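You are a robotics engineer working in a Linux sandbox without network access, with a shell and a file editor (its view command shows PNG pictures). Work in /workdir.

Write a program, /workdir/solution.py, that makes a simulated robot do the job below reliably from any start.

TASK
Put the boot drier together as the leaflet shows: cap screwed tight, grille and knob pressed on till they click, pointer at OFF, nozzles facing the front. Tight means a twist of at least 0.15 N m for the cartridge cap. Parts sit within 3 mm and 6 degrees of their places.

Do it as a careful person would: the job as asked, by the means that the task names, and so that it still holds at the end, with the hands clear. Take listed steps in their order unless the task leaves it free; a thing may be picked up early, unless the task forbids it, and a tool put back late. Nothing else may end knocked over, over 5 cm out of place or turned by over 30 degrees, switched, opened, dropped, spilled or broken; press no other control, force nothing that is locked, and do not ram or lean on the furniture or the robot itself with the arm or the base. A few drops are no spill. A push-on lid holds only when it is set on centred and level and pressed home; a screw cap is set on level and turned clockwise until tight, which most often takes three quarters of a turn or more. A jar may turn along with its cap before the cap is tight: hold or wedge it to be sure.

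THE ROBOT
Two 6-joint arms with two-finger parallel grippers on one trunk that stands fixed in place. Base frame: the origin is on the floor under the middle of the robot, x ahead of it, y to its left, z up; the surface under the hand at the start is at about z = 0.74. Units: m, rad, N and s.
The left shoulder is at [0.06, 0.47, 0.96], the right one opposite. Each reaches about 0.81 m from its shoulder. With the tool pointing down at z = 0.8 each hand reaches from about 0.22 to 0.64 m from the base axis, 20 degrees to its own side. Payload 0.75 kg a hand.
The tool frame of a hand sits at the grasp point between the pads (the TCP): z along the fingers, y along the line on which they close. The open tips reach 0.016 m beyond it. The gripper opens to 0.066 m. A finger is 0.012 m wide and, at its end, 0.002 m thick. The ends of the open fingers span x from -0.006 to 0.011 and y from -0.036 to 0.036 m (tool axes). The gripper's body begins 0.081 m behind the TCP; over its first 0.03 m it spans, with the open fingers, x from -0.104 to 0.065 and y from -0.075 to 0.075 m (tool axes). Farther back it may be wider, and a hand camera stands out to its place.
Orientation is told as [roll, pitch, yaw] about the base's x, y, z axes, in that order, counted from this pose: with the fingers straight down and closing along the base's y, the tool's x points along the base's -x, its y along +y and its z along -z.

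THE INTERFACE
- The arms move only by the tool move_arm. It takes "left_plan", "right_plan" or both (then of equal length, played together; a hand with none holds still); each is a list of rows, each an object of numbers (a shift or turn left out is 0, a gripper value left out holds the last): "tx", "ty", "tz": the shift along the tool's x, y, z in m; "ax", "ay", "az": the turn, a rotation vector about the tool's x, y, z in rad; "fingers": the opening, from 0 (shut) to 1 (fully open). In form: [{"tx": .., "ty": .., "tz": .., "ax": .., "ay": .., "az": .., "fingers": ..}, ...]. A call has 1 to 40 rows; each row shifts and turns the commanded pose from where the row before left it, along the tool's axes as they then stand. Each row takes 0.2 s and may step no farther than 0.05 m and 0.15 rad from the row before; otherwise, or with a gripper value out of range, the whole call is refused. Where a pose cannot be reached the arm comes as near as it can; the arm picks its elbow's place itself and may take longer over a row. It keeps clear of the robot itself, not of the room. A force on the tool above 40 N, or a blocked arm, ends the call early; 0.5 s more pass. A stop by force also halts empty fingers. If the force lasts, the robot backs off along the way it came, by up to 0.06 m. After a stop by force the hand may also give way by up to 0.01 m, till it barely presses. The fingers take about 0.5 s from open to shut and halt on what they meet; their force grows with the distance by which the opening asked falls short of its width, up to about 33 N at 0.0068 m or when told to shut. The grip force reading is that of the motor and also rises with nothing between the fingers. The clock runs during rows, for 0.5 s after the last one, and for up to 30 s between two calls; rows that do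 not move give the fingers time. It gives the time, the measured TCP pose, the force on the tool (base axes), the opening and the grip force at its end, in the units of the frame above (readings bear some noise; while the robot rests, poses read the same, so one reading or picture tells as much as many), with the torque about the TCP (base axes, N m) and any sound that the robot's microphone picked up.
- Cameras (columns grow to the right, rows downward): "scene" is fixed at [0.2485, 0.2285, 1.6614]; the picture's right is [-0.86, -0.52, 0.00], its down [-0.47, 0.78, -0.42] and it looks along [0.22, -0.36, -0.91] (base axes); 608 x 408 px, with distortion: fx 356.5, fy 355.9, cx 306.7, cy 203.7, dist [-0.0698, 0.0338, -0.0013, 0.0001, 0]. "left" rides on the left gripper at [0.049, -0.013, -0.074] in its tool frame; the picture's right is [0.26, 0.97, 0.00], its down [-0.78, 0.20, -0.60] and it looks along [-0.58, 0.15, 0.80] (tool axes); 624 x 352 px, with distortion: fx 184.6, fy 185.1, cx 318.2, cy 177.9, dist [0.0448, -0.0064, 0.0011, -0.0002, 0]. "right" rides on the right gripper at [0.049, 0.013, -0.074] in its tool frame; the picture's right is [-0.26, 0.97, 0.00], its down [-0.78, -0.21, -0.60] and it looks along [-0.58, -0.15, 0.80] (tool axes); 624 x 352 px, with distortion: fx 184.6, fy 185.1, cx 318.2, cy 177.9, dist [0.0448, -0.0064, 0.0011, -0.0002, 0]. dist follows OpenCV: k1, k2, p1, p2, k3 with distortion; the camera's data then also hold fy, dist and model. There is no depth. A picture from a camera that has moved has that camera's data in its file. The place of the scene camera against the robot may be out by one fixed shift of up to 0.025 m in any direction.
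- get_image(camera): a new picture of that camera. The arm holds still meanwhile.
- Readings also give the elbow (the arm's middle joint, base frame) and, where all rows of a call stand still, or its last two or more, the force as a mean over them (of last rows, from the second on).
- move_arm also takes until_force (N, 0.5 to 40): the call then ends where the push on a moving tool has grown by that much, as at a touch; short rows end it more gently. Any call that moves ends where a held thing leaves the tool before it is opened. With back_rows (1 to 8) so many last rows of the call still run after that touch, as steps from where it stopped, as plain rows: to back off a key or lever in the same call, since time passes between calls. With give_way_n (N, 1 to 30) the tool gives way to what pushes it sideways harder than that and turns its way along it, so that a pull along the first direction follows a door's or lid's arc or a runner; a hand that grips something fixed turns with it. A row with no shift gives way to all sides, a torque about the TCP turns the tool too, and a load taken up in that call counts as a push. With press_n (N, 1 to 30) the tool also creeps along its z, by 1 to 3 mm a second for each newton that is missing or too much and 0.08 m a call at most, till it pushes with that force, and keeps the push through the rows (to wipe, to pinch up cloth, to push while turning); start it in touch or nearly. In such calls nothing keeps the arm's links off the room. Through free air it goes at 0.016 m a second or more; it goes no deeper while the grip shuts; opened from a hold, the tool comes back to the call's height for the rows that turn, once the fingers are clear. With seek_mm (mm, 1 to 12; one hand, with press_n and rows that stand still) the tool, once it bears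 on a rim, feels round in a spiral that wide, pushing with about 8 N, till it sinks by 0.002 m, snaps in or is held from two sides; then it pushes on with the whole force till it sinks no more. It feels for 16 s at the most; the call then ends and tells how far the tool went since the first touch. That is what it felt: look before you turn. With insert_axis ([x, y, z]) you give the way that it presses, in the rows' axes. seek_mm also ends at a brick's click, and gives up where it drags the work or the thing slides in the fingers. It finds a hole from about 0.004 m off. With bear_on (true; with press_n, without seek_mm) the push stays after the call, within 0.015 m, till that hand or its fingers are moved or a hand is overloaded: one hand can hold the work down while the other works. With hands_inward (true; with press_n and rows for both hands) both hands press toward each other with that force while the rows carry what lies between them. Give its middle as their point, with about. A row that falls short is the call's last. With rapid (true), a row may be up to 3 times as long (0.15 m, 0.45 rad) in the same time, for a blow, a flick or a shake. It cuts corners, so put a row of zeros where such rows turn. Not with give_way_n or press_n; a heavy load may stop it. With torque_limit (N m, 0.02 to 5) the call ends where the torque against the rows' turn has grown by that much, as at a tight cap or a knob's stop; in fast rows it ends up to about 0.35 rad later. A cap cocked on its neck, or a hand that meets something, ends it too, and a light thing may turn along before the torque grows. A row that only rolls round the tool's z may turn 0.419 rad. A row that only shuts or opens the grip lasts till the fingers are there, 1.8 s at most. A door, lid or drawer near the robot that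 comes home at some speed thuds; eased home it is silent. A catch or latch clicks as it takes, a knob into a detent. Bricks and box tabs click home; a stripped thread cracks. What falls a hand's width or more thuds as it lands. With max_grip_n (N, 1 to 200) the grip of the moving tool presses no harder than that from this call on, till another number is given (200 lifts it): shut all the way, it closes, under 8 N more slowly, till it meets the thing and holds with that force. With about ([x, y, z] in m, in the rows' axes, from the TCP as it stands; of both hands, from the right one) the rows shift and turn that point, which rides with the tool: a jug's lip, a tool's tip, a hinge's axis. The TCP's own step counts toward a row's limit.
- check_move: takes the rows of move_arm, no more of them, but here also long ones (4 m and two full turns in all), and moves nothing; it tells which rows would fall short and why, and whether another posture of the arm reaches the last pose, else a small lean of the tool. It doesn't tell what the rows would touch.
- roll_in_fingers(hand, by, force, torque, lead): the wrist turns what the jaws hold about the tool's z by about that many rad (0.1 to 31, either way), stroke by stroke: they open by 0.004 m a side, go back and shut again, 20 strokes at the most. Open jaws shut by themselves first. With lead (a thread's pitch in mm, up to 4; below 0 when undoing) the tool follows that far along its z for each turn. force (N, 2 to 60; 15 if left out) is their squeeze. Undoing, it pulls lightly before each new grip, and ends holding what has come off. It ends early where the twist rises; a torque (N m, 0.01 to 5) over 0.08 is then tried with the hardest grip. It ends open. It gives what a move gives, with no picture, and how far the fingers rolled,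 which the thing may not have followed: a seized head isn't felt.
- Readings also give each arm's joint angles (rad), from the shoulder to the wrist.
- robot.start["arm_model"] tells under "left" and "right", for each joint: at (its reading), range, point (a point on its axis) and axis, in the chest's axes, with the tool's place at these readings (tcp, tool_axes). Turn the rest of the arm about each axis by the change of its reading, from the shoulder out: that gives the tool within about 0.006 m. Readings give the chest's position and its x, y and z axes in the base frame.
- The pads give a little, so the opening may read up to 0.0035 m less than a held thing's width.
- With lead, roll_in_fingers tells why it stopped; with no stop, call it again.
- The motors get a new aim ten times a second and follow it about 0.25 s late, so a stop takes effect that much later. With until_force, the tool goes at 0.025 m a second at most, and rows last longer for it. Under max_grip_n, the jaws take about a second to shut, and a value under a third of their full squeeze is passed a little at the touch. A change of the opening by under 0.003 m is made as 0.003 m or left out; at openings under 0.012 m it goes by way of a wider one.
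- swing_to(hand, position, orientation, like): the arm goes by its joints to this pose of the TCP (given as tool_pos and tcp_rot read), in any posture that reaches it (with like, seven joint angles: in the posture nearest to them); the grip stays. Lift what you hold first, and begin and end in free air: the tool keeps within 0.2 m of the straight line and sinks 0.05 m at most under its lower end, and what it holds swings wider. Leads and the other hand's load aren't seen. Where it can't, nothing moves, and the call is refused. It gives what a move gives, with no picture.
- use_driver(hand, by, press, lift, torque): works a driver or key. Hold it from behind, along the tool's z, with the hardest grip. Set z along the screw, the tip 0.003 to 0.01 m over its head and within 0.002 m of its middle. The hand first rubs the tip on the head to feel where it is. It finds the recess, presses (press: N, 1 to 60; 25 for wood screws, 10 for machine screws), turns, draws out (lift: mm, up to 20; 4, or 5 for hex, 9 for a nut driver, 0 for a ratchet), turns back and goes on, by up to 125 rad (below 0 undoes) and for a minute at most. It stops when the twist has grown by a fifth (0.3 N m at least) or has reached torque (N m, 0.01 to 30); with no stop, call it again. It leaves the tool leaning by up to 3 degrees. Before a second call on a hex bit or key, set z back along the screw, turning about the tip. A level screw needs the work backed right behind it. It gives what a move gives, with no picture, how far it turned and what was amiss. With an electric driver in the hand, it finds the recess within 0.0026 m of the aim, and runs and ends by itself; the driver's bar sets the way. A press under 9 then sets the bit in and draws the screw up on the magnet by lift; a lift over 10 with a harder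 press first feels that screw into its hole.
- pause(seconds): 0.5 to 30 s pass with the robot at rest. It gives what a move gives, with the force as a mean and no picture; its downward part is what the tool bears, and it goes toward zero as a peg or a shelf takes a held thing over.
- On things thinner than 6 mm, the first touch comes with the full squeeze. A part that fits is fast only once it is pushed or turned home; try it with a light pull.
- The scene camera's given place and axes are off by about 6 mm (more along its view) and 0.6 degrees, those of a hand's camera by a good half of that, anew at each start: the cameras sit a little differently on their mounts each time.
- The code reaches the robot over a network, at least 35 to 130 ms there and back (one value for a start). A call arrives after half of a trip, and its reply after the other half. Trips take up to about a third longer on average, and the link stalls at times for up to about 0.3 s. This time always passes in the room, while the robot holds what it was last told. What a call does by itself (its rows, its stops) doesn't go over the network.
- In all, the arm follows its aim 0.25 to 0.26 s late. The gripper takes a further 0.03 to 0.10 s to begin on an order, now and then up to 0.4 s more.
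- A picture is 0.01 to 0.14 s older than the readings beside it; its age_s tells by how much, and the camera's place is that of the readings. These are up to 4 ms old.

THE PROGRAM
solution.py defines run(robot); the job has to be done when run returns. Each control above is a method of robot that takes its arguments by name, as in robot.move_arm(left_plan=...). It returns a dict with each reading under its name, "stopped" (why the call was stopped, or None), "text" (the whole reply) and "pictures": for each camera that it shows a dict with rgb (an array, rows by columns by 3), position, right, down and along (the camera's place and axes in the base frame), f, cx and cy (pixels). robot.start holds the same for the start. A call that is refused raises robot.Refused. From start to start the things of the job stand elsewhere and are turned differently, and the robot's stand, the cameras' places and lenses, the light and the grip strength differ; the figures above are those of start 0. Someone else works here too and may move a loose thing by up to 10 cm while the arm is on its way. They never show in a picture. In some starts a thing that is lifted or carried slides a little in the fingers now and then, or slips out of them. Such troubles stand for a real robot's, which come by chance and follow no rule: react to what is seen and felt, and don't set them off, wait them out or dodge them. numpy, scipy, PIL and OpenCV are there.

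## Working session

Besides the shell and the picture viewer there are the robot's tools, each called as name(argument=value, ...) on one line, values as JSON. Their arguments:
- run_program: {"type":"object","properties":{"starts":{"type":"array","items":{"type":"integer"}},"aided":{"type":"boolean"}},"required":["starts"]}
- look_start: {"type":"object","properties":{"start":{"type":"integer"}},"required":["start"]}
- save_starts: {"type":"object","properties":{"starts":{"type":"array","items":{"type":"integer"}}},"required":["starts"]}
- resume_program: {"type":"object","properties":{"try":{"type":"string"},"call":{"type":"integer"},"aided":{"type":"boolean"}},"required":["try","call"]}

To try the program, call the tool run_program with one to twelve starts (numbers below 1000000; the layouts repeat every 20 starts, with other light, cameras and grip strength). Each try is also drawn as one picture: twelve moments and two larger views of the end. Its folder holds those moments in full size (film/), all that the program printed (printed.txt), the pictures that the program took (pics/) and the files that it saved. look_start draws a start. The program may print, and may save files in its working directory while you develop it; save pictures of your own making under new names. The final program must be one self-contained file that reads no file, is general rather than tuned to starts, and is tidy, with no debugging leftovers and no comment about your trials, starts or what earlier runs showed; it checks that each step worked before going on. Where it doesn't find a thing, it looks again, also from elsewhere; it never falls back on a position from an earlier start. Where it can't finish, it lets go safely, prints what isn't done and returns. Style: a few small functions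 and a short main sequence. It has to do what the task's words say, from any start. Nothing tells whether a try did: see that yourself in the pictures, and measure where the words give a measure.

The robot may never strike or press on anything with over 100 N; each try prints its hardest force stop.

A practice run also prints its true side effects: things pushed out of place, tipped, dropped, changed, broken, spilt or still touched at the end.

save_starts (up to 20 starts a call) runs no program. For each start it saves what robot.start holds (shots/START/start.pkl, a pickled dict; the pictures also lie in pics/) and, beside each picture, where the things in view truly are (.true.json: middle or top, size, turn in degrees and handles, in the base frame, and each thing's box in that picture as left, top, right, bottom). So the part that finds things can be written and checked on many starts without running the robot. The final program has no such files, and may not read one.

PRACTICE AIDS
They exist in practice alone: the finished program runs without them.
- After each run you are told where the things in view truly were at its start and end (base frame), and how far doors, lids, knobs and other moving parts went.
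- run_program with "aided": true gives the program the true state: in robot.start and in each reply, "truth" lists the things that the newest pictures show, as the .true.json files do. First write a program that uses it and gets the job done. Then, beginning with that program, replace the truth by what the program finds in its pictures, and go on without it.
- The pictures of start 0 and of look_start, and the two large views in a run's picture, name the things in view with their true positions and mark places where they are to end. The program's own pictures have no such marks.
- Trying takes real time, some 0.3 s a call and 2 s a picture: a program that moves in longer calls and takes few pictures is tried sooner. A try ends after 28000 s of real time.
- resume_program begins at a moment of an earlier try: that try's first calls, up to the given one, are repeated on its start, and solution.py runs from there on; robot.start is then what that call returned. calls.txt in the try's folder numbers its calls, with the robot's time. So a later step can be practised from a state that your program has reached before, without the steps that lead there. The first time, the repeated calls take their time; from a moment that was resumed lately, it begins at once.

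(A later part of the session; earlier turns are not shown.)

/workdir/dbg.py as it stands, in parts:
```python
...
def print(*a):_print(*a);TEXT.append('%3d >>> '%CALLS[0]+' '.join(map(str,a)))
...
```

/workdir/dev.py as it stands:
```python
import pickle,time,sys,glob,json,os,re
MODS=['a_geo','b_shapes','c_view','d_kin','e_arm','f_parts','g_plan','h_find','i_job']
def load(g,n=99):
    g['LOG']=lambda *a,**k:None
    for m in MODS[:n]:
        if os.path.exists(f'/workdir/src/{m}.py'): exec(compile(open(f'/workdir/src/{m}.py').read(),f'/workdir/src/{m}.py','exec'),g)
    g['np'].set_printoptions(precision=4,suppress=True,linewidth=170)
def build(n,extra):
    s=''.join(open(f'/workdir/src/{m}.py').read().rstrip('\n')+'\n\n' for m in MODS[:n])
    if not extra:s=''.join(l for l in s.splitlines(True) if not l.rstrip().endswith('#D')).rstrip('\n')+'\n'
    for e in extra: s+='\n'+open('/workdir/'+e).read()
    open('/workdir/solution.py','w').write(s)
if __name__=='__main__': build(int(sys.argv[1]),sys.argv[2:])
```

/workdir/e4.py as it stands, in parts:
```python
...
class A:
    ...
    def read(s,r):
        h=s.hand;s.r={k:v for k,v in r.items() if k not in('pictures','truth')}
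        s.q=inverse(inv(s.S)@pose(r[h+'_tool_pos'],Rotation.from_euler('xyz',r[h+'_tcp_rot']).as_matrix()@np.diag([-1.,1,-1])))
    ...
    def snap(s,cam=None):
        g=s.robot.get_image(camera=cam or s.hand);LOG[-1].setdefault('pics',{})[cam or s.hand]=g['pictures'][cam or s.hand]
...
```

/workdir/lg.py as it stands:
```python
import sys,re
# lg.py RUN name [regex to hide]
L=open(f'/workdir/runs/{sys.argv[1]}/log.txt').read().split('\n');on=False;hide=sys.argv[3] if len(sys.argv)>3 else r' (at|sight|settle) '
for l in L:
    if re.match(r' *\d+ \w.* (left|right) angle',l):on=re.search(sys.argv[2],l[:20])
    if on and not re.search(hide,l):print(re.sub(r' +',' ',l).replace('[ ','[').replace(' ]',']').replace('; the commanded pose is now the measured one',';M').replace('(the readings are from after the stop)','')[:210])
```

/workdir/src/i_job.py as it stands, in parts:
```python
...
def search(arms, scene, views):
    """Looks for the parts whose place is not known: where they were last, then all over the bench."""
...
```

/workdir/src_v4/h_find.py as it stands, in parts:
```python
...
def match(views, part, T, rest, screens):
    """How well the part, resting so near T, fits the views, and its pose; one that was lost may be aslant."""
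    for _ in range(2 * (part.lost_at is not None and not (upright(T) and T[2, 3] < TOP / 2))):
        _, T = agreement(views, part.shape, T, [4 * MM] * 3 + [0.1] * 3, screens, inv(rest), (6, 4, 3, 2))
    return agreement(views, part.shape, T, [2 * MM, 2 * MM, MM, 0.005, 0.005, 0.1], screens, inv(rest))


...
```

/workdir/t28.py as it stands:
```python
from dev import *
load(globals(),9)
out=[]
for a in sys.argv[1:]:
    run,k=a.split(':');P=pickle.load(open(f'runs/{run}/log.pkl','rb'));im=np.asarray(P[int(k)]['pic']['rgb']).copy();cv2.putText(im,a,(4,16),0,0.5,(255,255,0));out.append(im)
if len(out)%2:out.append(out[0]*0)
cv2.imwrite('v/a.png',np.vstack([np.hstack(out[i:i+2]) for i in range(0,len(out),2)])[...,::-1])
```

```bash
cd /workdir; cat > t43.py <<'E'
from dev import *
load(globals(),9)
for r in ['020_start71','024_start112','025_start120','025_start127','019_start78']:
    L=open(f'runs/{r}/log.txt').read().split('\n');c=[int(l[:3]) for l in L if 'not in the fingers' in l][0]
    print(r,c,[l for l in L if ' angle ' in l and int(l[:3])<c][-1])
    try:
        S=pickle.load(open(f'runs/{r}/snap.pkl','rb'));k0=max(k for k in S if k<c)
        for p0,p1 in zip(S[k0]['parts'],S[c]['parts']):
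            if p1['lost_at'] is not None:print('   from',p0['pose'][:3,3]*1000,'lost at',p1['lost_at']*1000)
    except Exception as e:print(e)
    for l in open(f'runs/{r}/calls.txt'):
        m=re.match(r'\s*(\d+)',l)
        if m and c-3<=int(m[1])<=c:print('     ',l[:200].rstrip())
E
python3 t43.py
```

```text
020_start71 171 157 drip catcher right angle 180 w 50 h 13 aside 0 ahead 0 lean -15 open 66 cost 0.4 to [  0.  -40.   53.5 180. ]
   from [231.7602 -15.6352  -0.1472] lost at [179.2084 -14.5625  92.056 ]
      168 350.3 s move_arm
      169 351.9 s move_arm
      170 353.7 s move_arm
      171 356.9 s move_arm
024_start112 299 284 brace left angle 270 w 5 h 7 aside 0 ahead 104 lean 8 open 21 cost 3.5 to [-280.  -40.    0.   90.]
   from [  34.9861 -146.8467    0.0617] lost at [  26.8743 -151.628   117.6531]
      296 593.1 s move_arm
      297 594.2 s move_arm
      298 596.2 s move_arm
      299 598.4 s move_arm
025_start120 245 231 drip catcher right angle 0 w 50 h 13 aside 0 ahead 0 lean 8 open 66 cost 0.1 to [  0.  -40.   53.5 180. ]
   from [203.8469 -18.7125   0.0257] lost at [ 61.984  -13.8886 101.806 ]
      242 498.0 s move_arm
      243 499.7 s move_arm
      244 501.4 s move_arm
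      245 505.0 s move_arm
025_start127 293 280 air duct right angle 0 w 36 h 110 aside 0 ahead 0 lean 8 open 52 cost 0.1 to [ 80.   40.1  34.  180. ]
   from [274.2454 128.1319   0.216 ] lost at [213.1977 103.169   53.094 ]
      290 579.1 s move_arm
      291 580.2 s move_arm
      292 582.0 s move_arm
      293 585.1 s move_arm
019_start78 305 291 brace left angle 90 w 5 h 7 aside 0 ahead -104 lean 0 open 21 cost 3.2 to [-220.  -60.    0.  -45.]
   from [  13.7345 -153.4613    0.2264] lost at [  18.2039 -153.8763  115.1848]
      302 672.3 s move_arm
      303 673.5 s move_arm
      304 675.4 s move_arm
      305 677.8 s move_arm
```

```bash
cd /workdir; python3 lg.py 029_start153 filter ' (at|settle|sight) ' | cut -c1-170 | head -24; python3 lg.py 029_start151 knob ' (at|settle|sight|arrive) ' | cut -c1-170
```

```text
 32 filter left angle 0 w 42 h 14 aside 6 ahead 0 lean -22 open 58 cost 0.9 to [0. 40.1 50. 180.]
 34 arrive [0.1 -1.7 3.3]
 43 shut 40.8 of 42.0
 45 arrive [0.9 -1.1 1.3]
 46 held 0.69 259 [-1.3 0.1 -3.8 -0.5 -1.1 0.2] slid 0.77 259 [-1.5 0.1 -3.9 -0.6 -4.3 -0.] !SLID #4
 46 drier 0.75 557 [-0.3 -0.1 1.2 0.2 -0.3 0.2]
 48 held 0.76 257 [-0. -0. 0. -0.2 -0.1 -0.] slid 0.76 257 [-0. -0. 0.1 -0.2 -0.4 -0.] #5
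 48 drier 0.71 592 [-0.2 -0.3 1.2 0.1 -0.1 0.2]
 54 dip [-0.2 -0.3 -3.8] [3.8, -4.4, 4.0]
 55 lower -0.7 [1.2, -1.3, 7.0]
 58 drier 0.75 588 [-0.1 -0. 1.1 0.2 -0.3 0.1]
 58 after 0.65 219 [-0.2 -0.4 -0.2 0.2 -0.3 -0.2] other 0.80 219 [1.6 -0.1 2.5 1.1 -4.4 -0.3] #6
 60 drier 0.81 503 [0.2 -0.4 0.5 0.3 0. -0.1]
 60 after 0.64 192 [0.1 -0.8 0.2 0.3 0.1 0.] other 0.86 193 [2.5 -0.3 4.4 1.8 -4.6 -0.3] #7
 60 >>> Trying again: the filter is not in its place
 60 filter right angle 0 w 42 h 14 aside 0 ahead 0 lean 15 open 58 cost 0.3 to [0. 40.1 50. 180.]
 61 arrive [1.4 1.8 2.]
 63 arrive [2.5 -2.3 0.7]
 72 shut 40.8 of 42.0
 74 arrive [-0.9 -1. -0.1]
 75 held 0.77 254 [1.3 0.2 -0.3 -0.2 -0.7 0.4] slid 0.79 256 [1.3 0.2 -0.3 -0.2 -0.9 0.3] #12
 75 drier 0.76 439 [0.8 0.5 1. -0.2 -0.1 0.1]
 77 held 0.77 254 [0. -0. -0. -0. -0. 0.] slid 0.77 254 [0. -0. -0. -0.1 -0. 0.] #13
 77 drier 0.74 449 [0.7 0.9 0.8 -0.3 -0.1 0.1]
205 knob right angle 135 w 32 h 10 aside 0 ahead 0 lean 0 open 48 cost 0.0 to [97.2 -44. 61. 0.]
216 shut 30.2 of 31.5
219 held 0.77 145 [-0.2 0.1 0.7 -0.1 0.2 -0.4] slid 0.77 145 [-0.3 0.1 0.8 -0.1 0.3 -0.4] #46
219 drier 0.86 423 [0.1 0.3 0.9 -0.1 0.1 0.1]
221 held 0.78 145 [-0. -0. 0.1 -0. -0.1 -0.] slid 0.78 145 [-0.1 0. 0.1 -0. -0.1 -0.1] #47
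221 drier 0.91 435 [0.2 0.3 0.7 -0.1 0.1 0.]
225 dip [-0.6 0.2 -4.8] [2.3, 3.4, 3.3]
226 held 0.87 144 [0. -0. -0.1 0. -0. 0.1] slid 0.86 145 [0. -0. -0. -0. 0.1 0.] #48
226 drier 0.90 449 [-0.2 0.3 1. -0.2 -0. 0.]
226 askew 0.1 [-0.3 0.3 3.8 -0. 0.3 0.1]
227 press 6 [95.9 -42.1 84.8] [-1.9, -0.2, 11.5] False
229 held 0.84 145 [0.1 -0. -0.1 -0. 0. -0.1] slid 0.83 145 [0.1 -0. -0.1 -0. -0. -0.2] #49
229 drier 0.90 452 [-0.1 0.3 0.8 -0.1 -0. 0.1]
229 askew -0.0 [-0.1 0.3 1. -0.1 0.3 -0.]
230 press 12 [95.8 -42. 84.6] [-2.5, -2.8, 17.2] False
233 on top right angle 45 w 0 h 28 aside 0 ahead 0 lean 0 open 0
235 drier 0.78 960 [-1.1 0.7 0.6 -0.2 -0.2 0.1]
235 after 0.84 107 [-0.2 -0.1 -0.5 0. 0.1 -0.6] other 0.84 109 [-0. -0. -1.4 -0.1 0.4 -0.5] #50
240 from [96.8 -41.8 105.7]
241 press 14 [95.2 -40.3 98.5] [0.8, 1.9, 20.3] False
242 press 22 [95.1 -40.3 98.5] [-1.0, -0.6, 25.6] False
243 press 30 [95.1 -40.2 98.4] [-6.0, -6.8, 35.5] False
244 press 30 [95.1 -40.2 98.3] [-6.7, -6.5, 34.2] False
248 drier 0.84 948 [-1.1 0.3 0.7 -0.3 0.1 0.1]
248 after 0.84 97 [0.3 -0.3 0.4 -0. 0.2 -1.5] other 0.84 100 [0.1 -0.4 1.3 -0.1 0.3 -1.] #51
248 >>> Trying again: the knob doesn't click
248 knob right angle 180 w 32 h 10 aside 0 ahead 0 lean 0 open 48 cost 0.0 to [97.2 -44. 61. 0.]
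259 shut 29.5 of 31.5
262 held 0.78 141 [0.4 0. -0.3 -0.1 0.4 -0.1] slid 0.78 141 [0.4 -0. -0.5 -0.1 0.7 -0.2] #56
262 drier 0.82 553 [0.5 1.7 0.9 -0.5 -0. 0.1]
264 held 0.80 139 [-0. -0. 0.1 -0.1 0.3 -0.5] slid 0.81 140 [-0. 0. 0.1 -0.2 0.4 -0.6] #57
264 drier 0.84 610 [0.2 1.7 1.1 -0.6 0. 0.2]
266 dip [-0. 0.2 -5.5] [0.3, 1.5, 3.1]
267 held 0.82 139 [-0.1 0.1 0.5 -0.1 -0.4 -0.3] slid 0.83 140 [-0.2 0.1 0.6 -0.2 -0.6 -0.4] #58
267 drier 0.76 674 [0. 1.7 1.1 -0.4 0. 0.2]
267 askew -0.3 [0.2 0. 4.1 0. 0.5 -0.3]
268 press 6 [96.3 -42. 84.9] [0.2, 0.7, 12.7] False
270 held 0.80 139 [0.1 0. -0.1 -0.1 -0.1 -0.2] slid 0.80 138 [0.2 0. -0.2 -0. -0.2 -0.] #59
270 drier 0.75 684 [0.1 1.7 1.1 -0.5 -0. 0.2]
270 askew -0.6 [-0.3 -0.1 0.7 0.3 0.7 -0.6]
271 press 12 [96.3 -42.1 84.9] [-8.7, -11.5, 12.1] False
274 on top right angle 45 w 0 h 28 aside 0 ahead 0 lean 0 open 0
276 drier 0.77 942 [-1.3 0.4 0.9 -0.2 -0.2 -0.]
276 after 0.87 110 [0.1 -0.1 -0.3 -0.1 0.1 0.9] other 0.86 110 [0.1 -0.1 -0.7 -0.3 0.3 0.9] #60
279 from [96.8 -41.4 106.2]
280 press 14 [94.5 -39.9 98.3] [2.1, 3.3, 20.4] False
281 press 22 [94.5 -39.9 98.2] [-1.0, -1.7, 25.3] False
282 [move_arm] heard: snap
282 press 30 [94.1 -39.4 97.3] [-4.6, -6.5, 34.4] True
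286 drier 0.84 969 [-0.9 0.5 0.6 -0.2 0. 0.1]
286 after 0.85 100 [-0.1 -0.3 0. -0.1 -0.1 0.2] other 0.85 100 [-0.1 -0.4 0. -0.5 -0.3 -0.1] #61
```

```bash
cd /workdir; cat > t44.py <<'E'
import glob,re,collections
C=collections.defaultdict(list)
for f in sorted(glob.glob('runs/02[0-9]_*/log.txt')):
    part=None;seq=[]
    for l in open(f):
        m=re.match(r' *\d+ (\w[\w ]*) (left|right) angle',l)
        if m:part=m[1];seq=[];top=''
        if ' on top ' in l:top='T'
        if 'snap' in l and 'first touch' in l:C[part].append('seek')
        m=re.search(r'press (\d+) .*\] \[.*, (.*)\] (True|False)',l)
        if m:
            seq.append(top+m[1])
            if m[3]=='True':C[part].append(seq[-1]+('b' if seq[-2:-1]==seq[-1:] else ''))
        if "doesn't click" in l:C[part].append('none:'+f[5:17])
for k,v in C.items():print(k,collections.Counter(v))
E
python3 t44.py; python3 lg.py 029_start150 cart ' (at|settle) ' | cut -c1-170 | tail -32
```

```text
grille Counter({'14': 28, '22': 13, 'seek': 7, 'T14': 3, 'none:029_start161': 3, '30': 1})
knob Counter({'T14': 15, 'T22': 12, '12': 6, 'T30': 4, '18': 4, 'seek': 3, 'none:029_start151': 1})
129 shut 23.4 of 25.0
130 >>> SABOTAGE cartridge row 10
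132 arrive [40.3 42.8 27.6]
132 >>> Trying again: the cartridge is not in the fingers
133 arrive [1.4 1.6 17.4]
135 arrive [0.1 0.1 -0.6]
136 find cartridge 0.83 [-76.3 -10.9 74.3 40.4 101.8 102.3 0.] [17 38 40 82] #29
136 cartridge left angle 270 w 25 h 44 aside 0 ahead 0 lean 70 open 41 cost 4.3 to [-97. -40. 30. 60.]
138 arrive [1.1 0.2 2.]
139 sight 0.93 92 [0.6 0.6 0.1 1.3 -0. -0.1] #30
141 sight 0.96 101 [-0. -0.2 0.2 -0.3 -0.1 -0.1] #31
143 sight 0.96 100 [-0.2 -0.5 -0. -1. 0. -0.1] #32
145 sight 0.94 113 [0.2 -0.3 -0.2 -0.7 -0.1 -0.2] #33
149 shut 24.4 of 25.0
151 arrive [0.3 1.3 4.3]
152 held 0.26 123 [-0.6 0.8 -0.3 -0.1 0. -0.] slid 0.35 171 [-3.5 0.2 -2.2 0.9 19.9 -0.2] !SLID #34
152 drier 0.80 922 [-0.7 0.5 0.6 -0.1 0.2 -0.3]
154 held 0.36 137 [1.6 -0.4 -0. 1.5 0.2 -0.] slid 0.46 154 [8.8 0.8 1.5 -1.4 14.8 0.2] !SLID #35
154 drier 0.57 948 [0. 0.1 -0.1 0. 0. -0.3]
156 dip [0.9 -0. 0.] [-6.1, 3.3, 12.2]
157 [move_arm] the left tool went since the first touch: [0.0005, -0.004, -0.007] / the left wrist leant on something, up to 26 N / stopped in row 3 (left hand): the arm 
157 seek [6.2 1.1 -6.6]
158 [move_arm] the left wrist leant on something, up to 24 N
159 [move_arm] the left wrist leant on something, up to 25 N
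159 lower 28.0 [1.0, -3.1, 6.3]
160 [move_arm] the left wrist leant on something, up to 17 N
161 held 0.31 152 [1.5 0.5 0.6 -0.1 -0. -0.] slid 0.48 135 [5.3 0.6 3. 0.8 -15.6 0.1] !SLID #36
161 drier 0.83 121 [-1.7 0.5 0.4 -0.2 -0.5 -0.]
165 dip [-0.3 0.1 -3.2] [-7.3, 2.5, 9.1]
167 lower 12.6 [4.9, 16.1, 7.6]
170 drier 0.88 210 [1.7 -1.1 0.1 0. 0.1 0.]
170 after 0.57 28 [0.5 0.2 0.7 -0.1 0.3 0.] other 0.54 51 [-0.3 6.6 24.6 1.1 3.7 -0.] #37
```

```bash
cd /workdir; sed -n '295,420p' runs/029_start151/log.txt | grep -vE "arrive|settle| at " | cut -c1-170 | head -70; python3 t28.py 029_start151:66 029_start151:71 029_start151:72 029_start151:73 029_start150:34 029_start150:37
```

```text
299 >>> SABOTAGE air duct row 5
300       [move_arm] heard: thud
301 >>> Trying again: the air duct is not in the fingers
307   find air duct 0.55 [-329.9   98.5   24.3   66.6   68.3  -56.6   -0. ] [22 45 54  0  0  0] #66
307 air duct left angle 180 w 36 h 110 aside 0 ahead 0 lean 15 open 52 cost 0.4 to [-80.   40.1  34.  180. ]
310    sight 0.68 301 [ 0.7 -0.2  0.6  0.1 -0.1  0.1] #67
312    sight 0.71 333 [ 0.1 -0.  -0.  -0.1 -0.1  0.2] #68
314    sight 0.66 379 [-0.2  0.2 -0.1  0.1  0.1  0. ] #69
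316    sight 0.65 437 [ 0.3 -0.4  0.2 -0.  -0.   0.3] #70
319    shut 35.1 of 36.0
320 >>> SABOTAGE air duct row 10
322 >>> Trying again: the air duct is not in the fingers
328   find air duct 0.54 [-51.1 216.9  26.5  95.1   0.7   0.9  -0.1] [27 54 35 32 51 34] #71
328 air duct left angle 180 w 28 h 140 aside 0 ahead 0 lean -90 open 43 cost 5.0 to [-180.3 -148.2   27.2 -146.8]
331    sight 0.35 258 [ 1.1  9.6  3.5 -0.5  0.2  0.1] #72
331 >>> Trying again: the air duct is no longer where it was
337   find air duct 0.52 [-327.8   98.7    1.6   81.7    7.     7.9    0.1] [15 52 27  0  0  0] #73
337 air duct left angle 90 w 42 h 140 aside 0 ahead 0 lean -70 open 58 cost 2.0 to [ 80.   40.1  34.  180. ]
340    sight 0.38 284 [ 3.1  1.5 -0.7  0.9 -0.9 -0.2] #74
340 >>> Trying again: the air duct is no longer where it was
346   find air duct 0.56 [-328.3   99.1    8.5   84.5    9.     6.     0.1] [15 56 40  0  0  0] #75
346 air duct left angle 270 w 42 h 140 aside 0 ahead 0 lean 70 open 58 cost 2.1 to [ 80.   40.1  34.  180. ]
349    sight 0.55 200 [ 3.8  2.3 -0.7  2.  -1.  -0.8] #76
351    sight 0.52 230 [-2.7  1.8  2.8  0.8  1.7  0.8] #77
353    sight 0.54 254 [ 4.1 -1.6  1.1 -1.8 -2.5  0.3] #78
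355    sight 0.51 265 [ 0.2  1.  -2.3 -0.4 -0.4  0.5] #79
357    shut 43.2 of 41.6
360    held 0.50 286 [ 1.3  1.  -0.8 -2.7  1.  -0.2] slid 0.61 227 [ 2.9  0.8 -3.7 -1.5 10.7 -0.1] !SLID #80
360    drier 0.00 0 [0. 0. 0. 0. 0. 0.]
362    held 0.62 226 [-0.1  0.1  0.  -0.2  0.  -0.2] slid 0.61 226 [-0.1  0.2  0.  -0.3  0.  -0.2]  #81
362    drier 0.00 0 [0. 0. 0. 0. 0. 0.]
368    dip [0.8 2.7 2.1] [1.7, -1.6, 6.2]
369       [move_arm] the left tool went since the first touch: [-0.0011, 0.0007, -0.0191] / stopped in row 3 (left hand): it sank and bears again, or is held from two sid
369    seek [  0.8   2.8 -17.4]
371    lower 9.6 [0.3, -2.4, -2.1]
374    drier 0.00 0 [0. 0. 0. 0. 0. 0.]
374    after 0.79 190 [ 0.8  0.3  1.4  0.4 -0.2  0.8] other 0.84 188 [ 0.7  3.8  1.2  2.  -0.2  0.1] #82
374 air duct left angle 90 w 50 h 110 aside 0 ahead 0 lean -90 open 66 cost 8.8 to [-188.7 -152.6   29.  -156.5]
377    sight 0.48 179 [ 6.1  1.4  3.4  0.7 -2.7  0.7] #83
379    sight 0.43 190 [ 3.1  0.8 -4.9  0.8 -1.5  0.5] #84
379 >>> Trying again: the air duct is no longer where it was
385   find air duct 0.29 [-337.2   42.1   -1.2   -0.2    0.2  -88.2    1. ] [29 26 26  0  0  0] #85
387   find air duct 0.29 [-337.2   42.1   -1.2   -0.2    0.2  -88.2    1. ] [29 25 25  0  0  0] #86
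389   find air duct 0.29 [-136.9  156.3    0.1   -0.     0.    11.5    1. ] [29 26 22  0  0  0] #87
391   find air duct 0.33 [ 67.5 162.2   0.1  -0.1   0.  173.    1. ] [32 26 22  0  0  0] #88
393   find air duct 0.27 [ 68.  165.6  -0.   -0.1  -0.  147.2   1. ] [27 24 20  0  0  0] #89
396   find air duct 0.34 [122.5 167.5  -0.1   0.   -0.    1.2   1. ] [34 24 20  0  0  0] #90
398   find air duct 0.32 [  58.2  174.8    0.    -0.     0.  -178.4    1. ] [32 24 20  0  0  0] #91
400   find air duct 0.32 [  58.2  174.8    0.    -0.     0.  -178.4    1. ] [32 24 20  0  0  0] #92
402   find air duct 0.33 [  58.   174.8    0.    -0.     0.  -178.     1. ] [32 24 20  0  0  0] #93
405   find air duct 0.33 [  58.   174.8    0.    -0.     0.  -178.     1. ] [32 24 20  0  0  0] #94
407   find air duct 0.33 [  58.   174.8    0.    -0.     0.  -178.     1. ] [32 24 22  0  0  0] #95
409   find air duct 0.33 [  58.   174.8    0.    -0.     0.  -178.     1. ] [32 24 22  0  0  0] #96
411   find air duct 0.33 [  58.   174.8    0.    -0.     0.  -178.     1. ] [32 25 22  0  0  0] #97
413   find air duct 0.31 [ 97.9 166.1   0.1  -0.    0.   -0.3   1. ] [31 25 24  0  0  0] #98
415   find air duct 0.31 [ 97.9 166.1   0.1  -0.    0.   -0.3   1. ] [31 26 20  0  0  0] #99
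418   find air duct 0.32 [ -51.9   91.7   17.2   -0.5 -121.7 -127.8    0.1] [29 31 24  0  0  0] #100
420   find air duct 0.30 [ 92.2 173.9  -0.   -0.   -0.  171.    1. ] [29 27 24  0  0  0] #101
422   find air duct 0.32 [ 57.7 174.6   0.3  -0.   -0.   -0.9   1. ] [32 25 24  0  0  0] #102
424   find air duct 0.30 [ 43.6 167.9   0.1  -0.    0.  149.    1. ] [30 25 28  0  0  0] #103
429   find air duct 0.27 [-336.2   42.3   -0.9   -0.2    0.2  -89.2    1. ] [27 26 26  0  0  0] #104
431   find air duct 0.27 [-336.2   42.3   -0.9   -0.2    0.2  -89.2    1. ] [26 26 25  0  0  0] #105
433   find air duct 0.30 [-136.4  154.1    0.2   -0.     0.1   11.9    1. ] [30 29 23  0  0  0] #106
435   find air duct 0.28 [124.4 167.3  -0.    0.   -0.  -91.2   1. ] [28 25 23  0  0  0] #107
```

View /workdir/v/a.png

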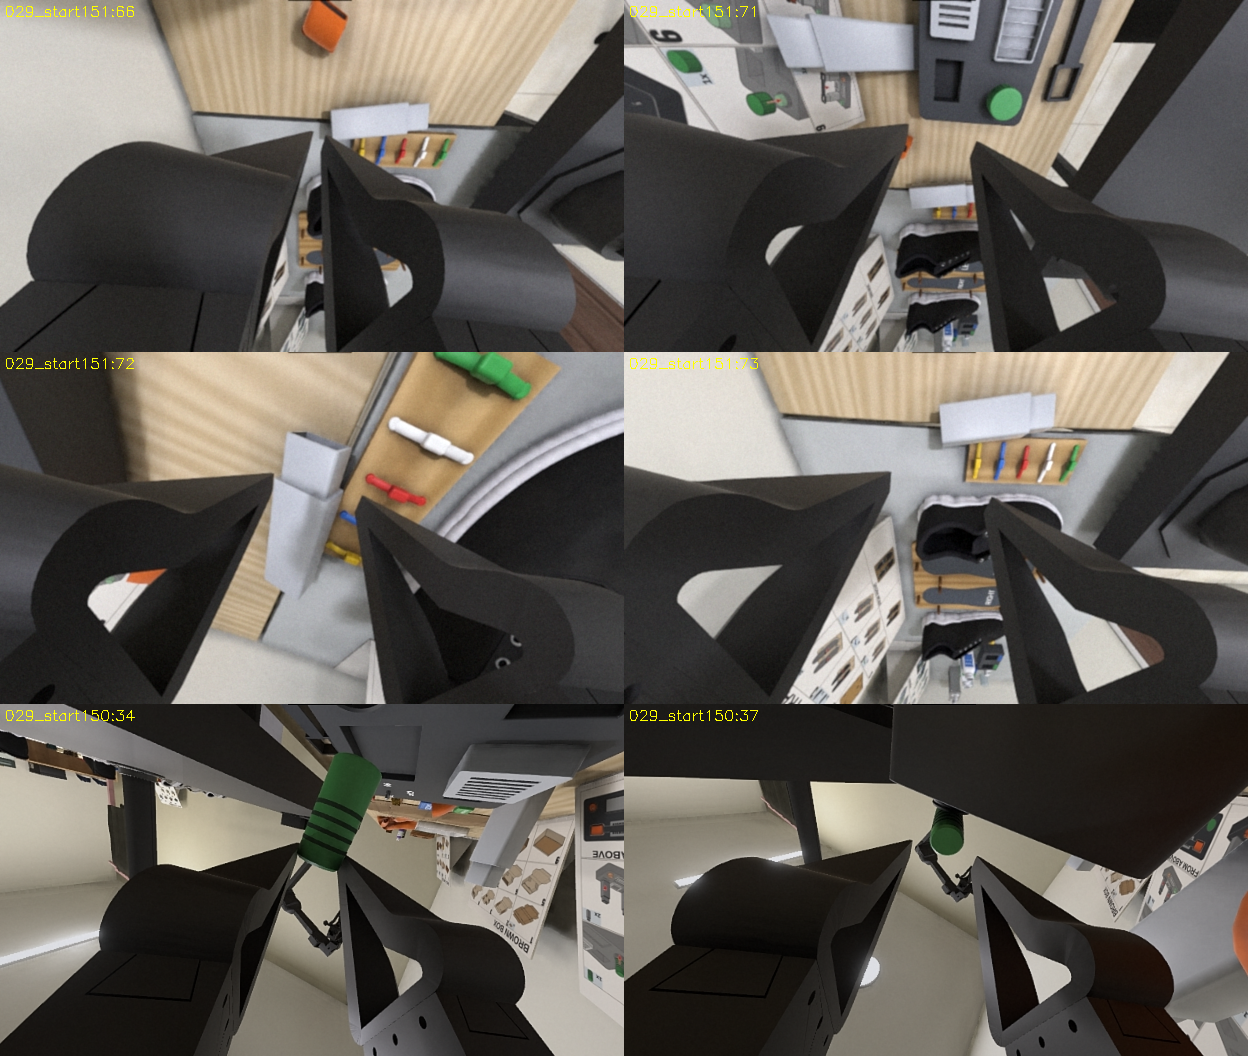

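```bash
cd /workdir; cat > t45.py <<'E'
import glob,re,collections,numpy as np
C=collections.defaultdict(list)
for f in sorted(glob.glob('runs/02[3458]_*/log.txt')):
    part=None
    for l in open(f):
        m=re.match(r' *\d+ (\w[\w ]*) (left|right) angle',l)
        if m:part=m[1]
        m=re.search(r' (after|drier|held|sight) (\d\.\d+) (\d+)',l)
        if m:C[m[1],part].append((float(m[2]),int(m[3])))
for k,v in sorted(C.items()):v=np.array(v);print(k,len(v),np.percentile(v[:,0],[0,3,50]).round(2),np.percentile(v[:,1],[0,3,50]))
E
python3 t45.py
```

```text
('after', 'air duct') 72 [0.47 0.5  0.72] [215.   230.52 274.  ]
('after', 'brace') 36 [0.55 0.59 0.68] [219.  223.1 348. ]
('after', 'cap') 37 [0.82 0.83 0.88] [90.   93.08 97.  ]
('after', 'cartridge') 38 [0.77 0.77 0.88] [41. 43. 47.]
('after', 'drip catcher') 37 [0.56 0.59 0.79] [249.  259.8 304. ]
('after', 'filter') 38 [0.71 0.73 0.86] [138.   143.22 197.  ]
('after', 'grille') 41 [0.63 0.68 0.92] [348.  353.8 402. ]
('after', 'knob') 69 [0.74 0.75 0.82] [ 94.  96. 107.]
('after', 'shoe nozzle') 73 [0.41 0.55 0.79] [ 94.    99.32 223.  ]
('drier', 'air duct') 217 [0.56 0.68 0.79] [177.   271.68 536.  ]
('drier', 'brace') 108 [0.64 0.67 0.77] [414.   445.21 606.  ]
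('drier', 'cap') 111 [0.76 0.81 0.89] [339.  384.1 584. ]
('drier', 'cartridge') 112 [0.67 0.72 0.85] [375.  391.  703.5]
('drier', 'drip catcher') 111 [0.72 0.79 0.87] [563.  626.2 769. ]
('drier', 'filter') 115 [0.42 0.66 0.76] [363.   450.46 576.  ]
('drier', 'grille') 150 [0.61 0.62 0.72] [338.   358.47 525.  ]
('drier', 'knob') 229 [0.55 0.63 0.78] [335.   493.68 706.  ]
('drier', 'shoe nozzle') 218 [0.55 0.6  0.71] [314.   383.06 981.  ]
('held', 'air duct') 151 [0.37 0.53 0.69] [297.  325.5 434. ]
('held', 'brace') 93 [0.23 0.34 0.68] [340.   390.76 510.  ]
('held', 'cap') 80 [0.59 0.6  0.7 ] [120.   129.37 143.  ]
('held', 'cartridge') 74 [0.59 0.65 0.8 ] [59.   60.19 98.  ]
('held', 'drip catcher') 74 [0.47 0.5  0.62] [508.   528.19 619.  ]
('held', 'filter') 77 [0.48 0.56 0.81] [218.   228.96 275.  ]
('held', 'grille') 117 [0.46 0.69 0.86] [502.   526.48 611.  ]
('held', 'knob') 161 [0.46 0.66 0.78] [133.  135.8 151. ]
('held', 'shoe nozzle') 162 [0.33 0.51 0.68] [108.   143.83 379.5 ]
('sight', 'air duct') 323 [0.34 0.6  0.73] [198. 231. 324.]
('sight', 'brace') 258 [0.19 0.6  0.71] [333.   396.42 561.  ]
('sight', 'cap') 178 [0.68 0.73 0.85] [ 62.   72.  105.5]
('sight', 'cartridge') 148 [0.71 0.74 0.83] [48.   54.41 79.5 ]
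('sight', 'drip catcher') 148 [0.53 0.57 0.71] [329.   390.46 485.5 ]
('sight', 'filter') 158 [0.22 0.76 0.89] [162. 177. 224.]
('sight', 'grille') 202 [0.09 0.73 0.92] [351.   368.06 447.  ]
('sight', 'knob') 163 [0.15 0.7  0.83] [ 97. 101. 122.]
('sight', 'shoe nozzle') 400 [0.16 0.58 0.78] [ 79.    96.91 225.  ]
```

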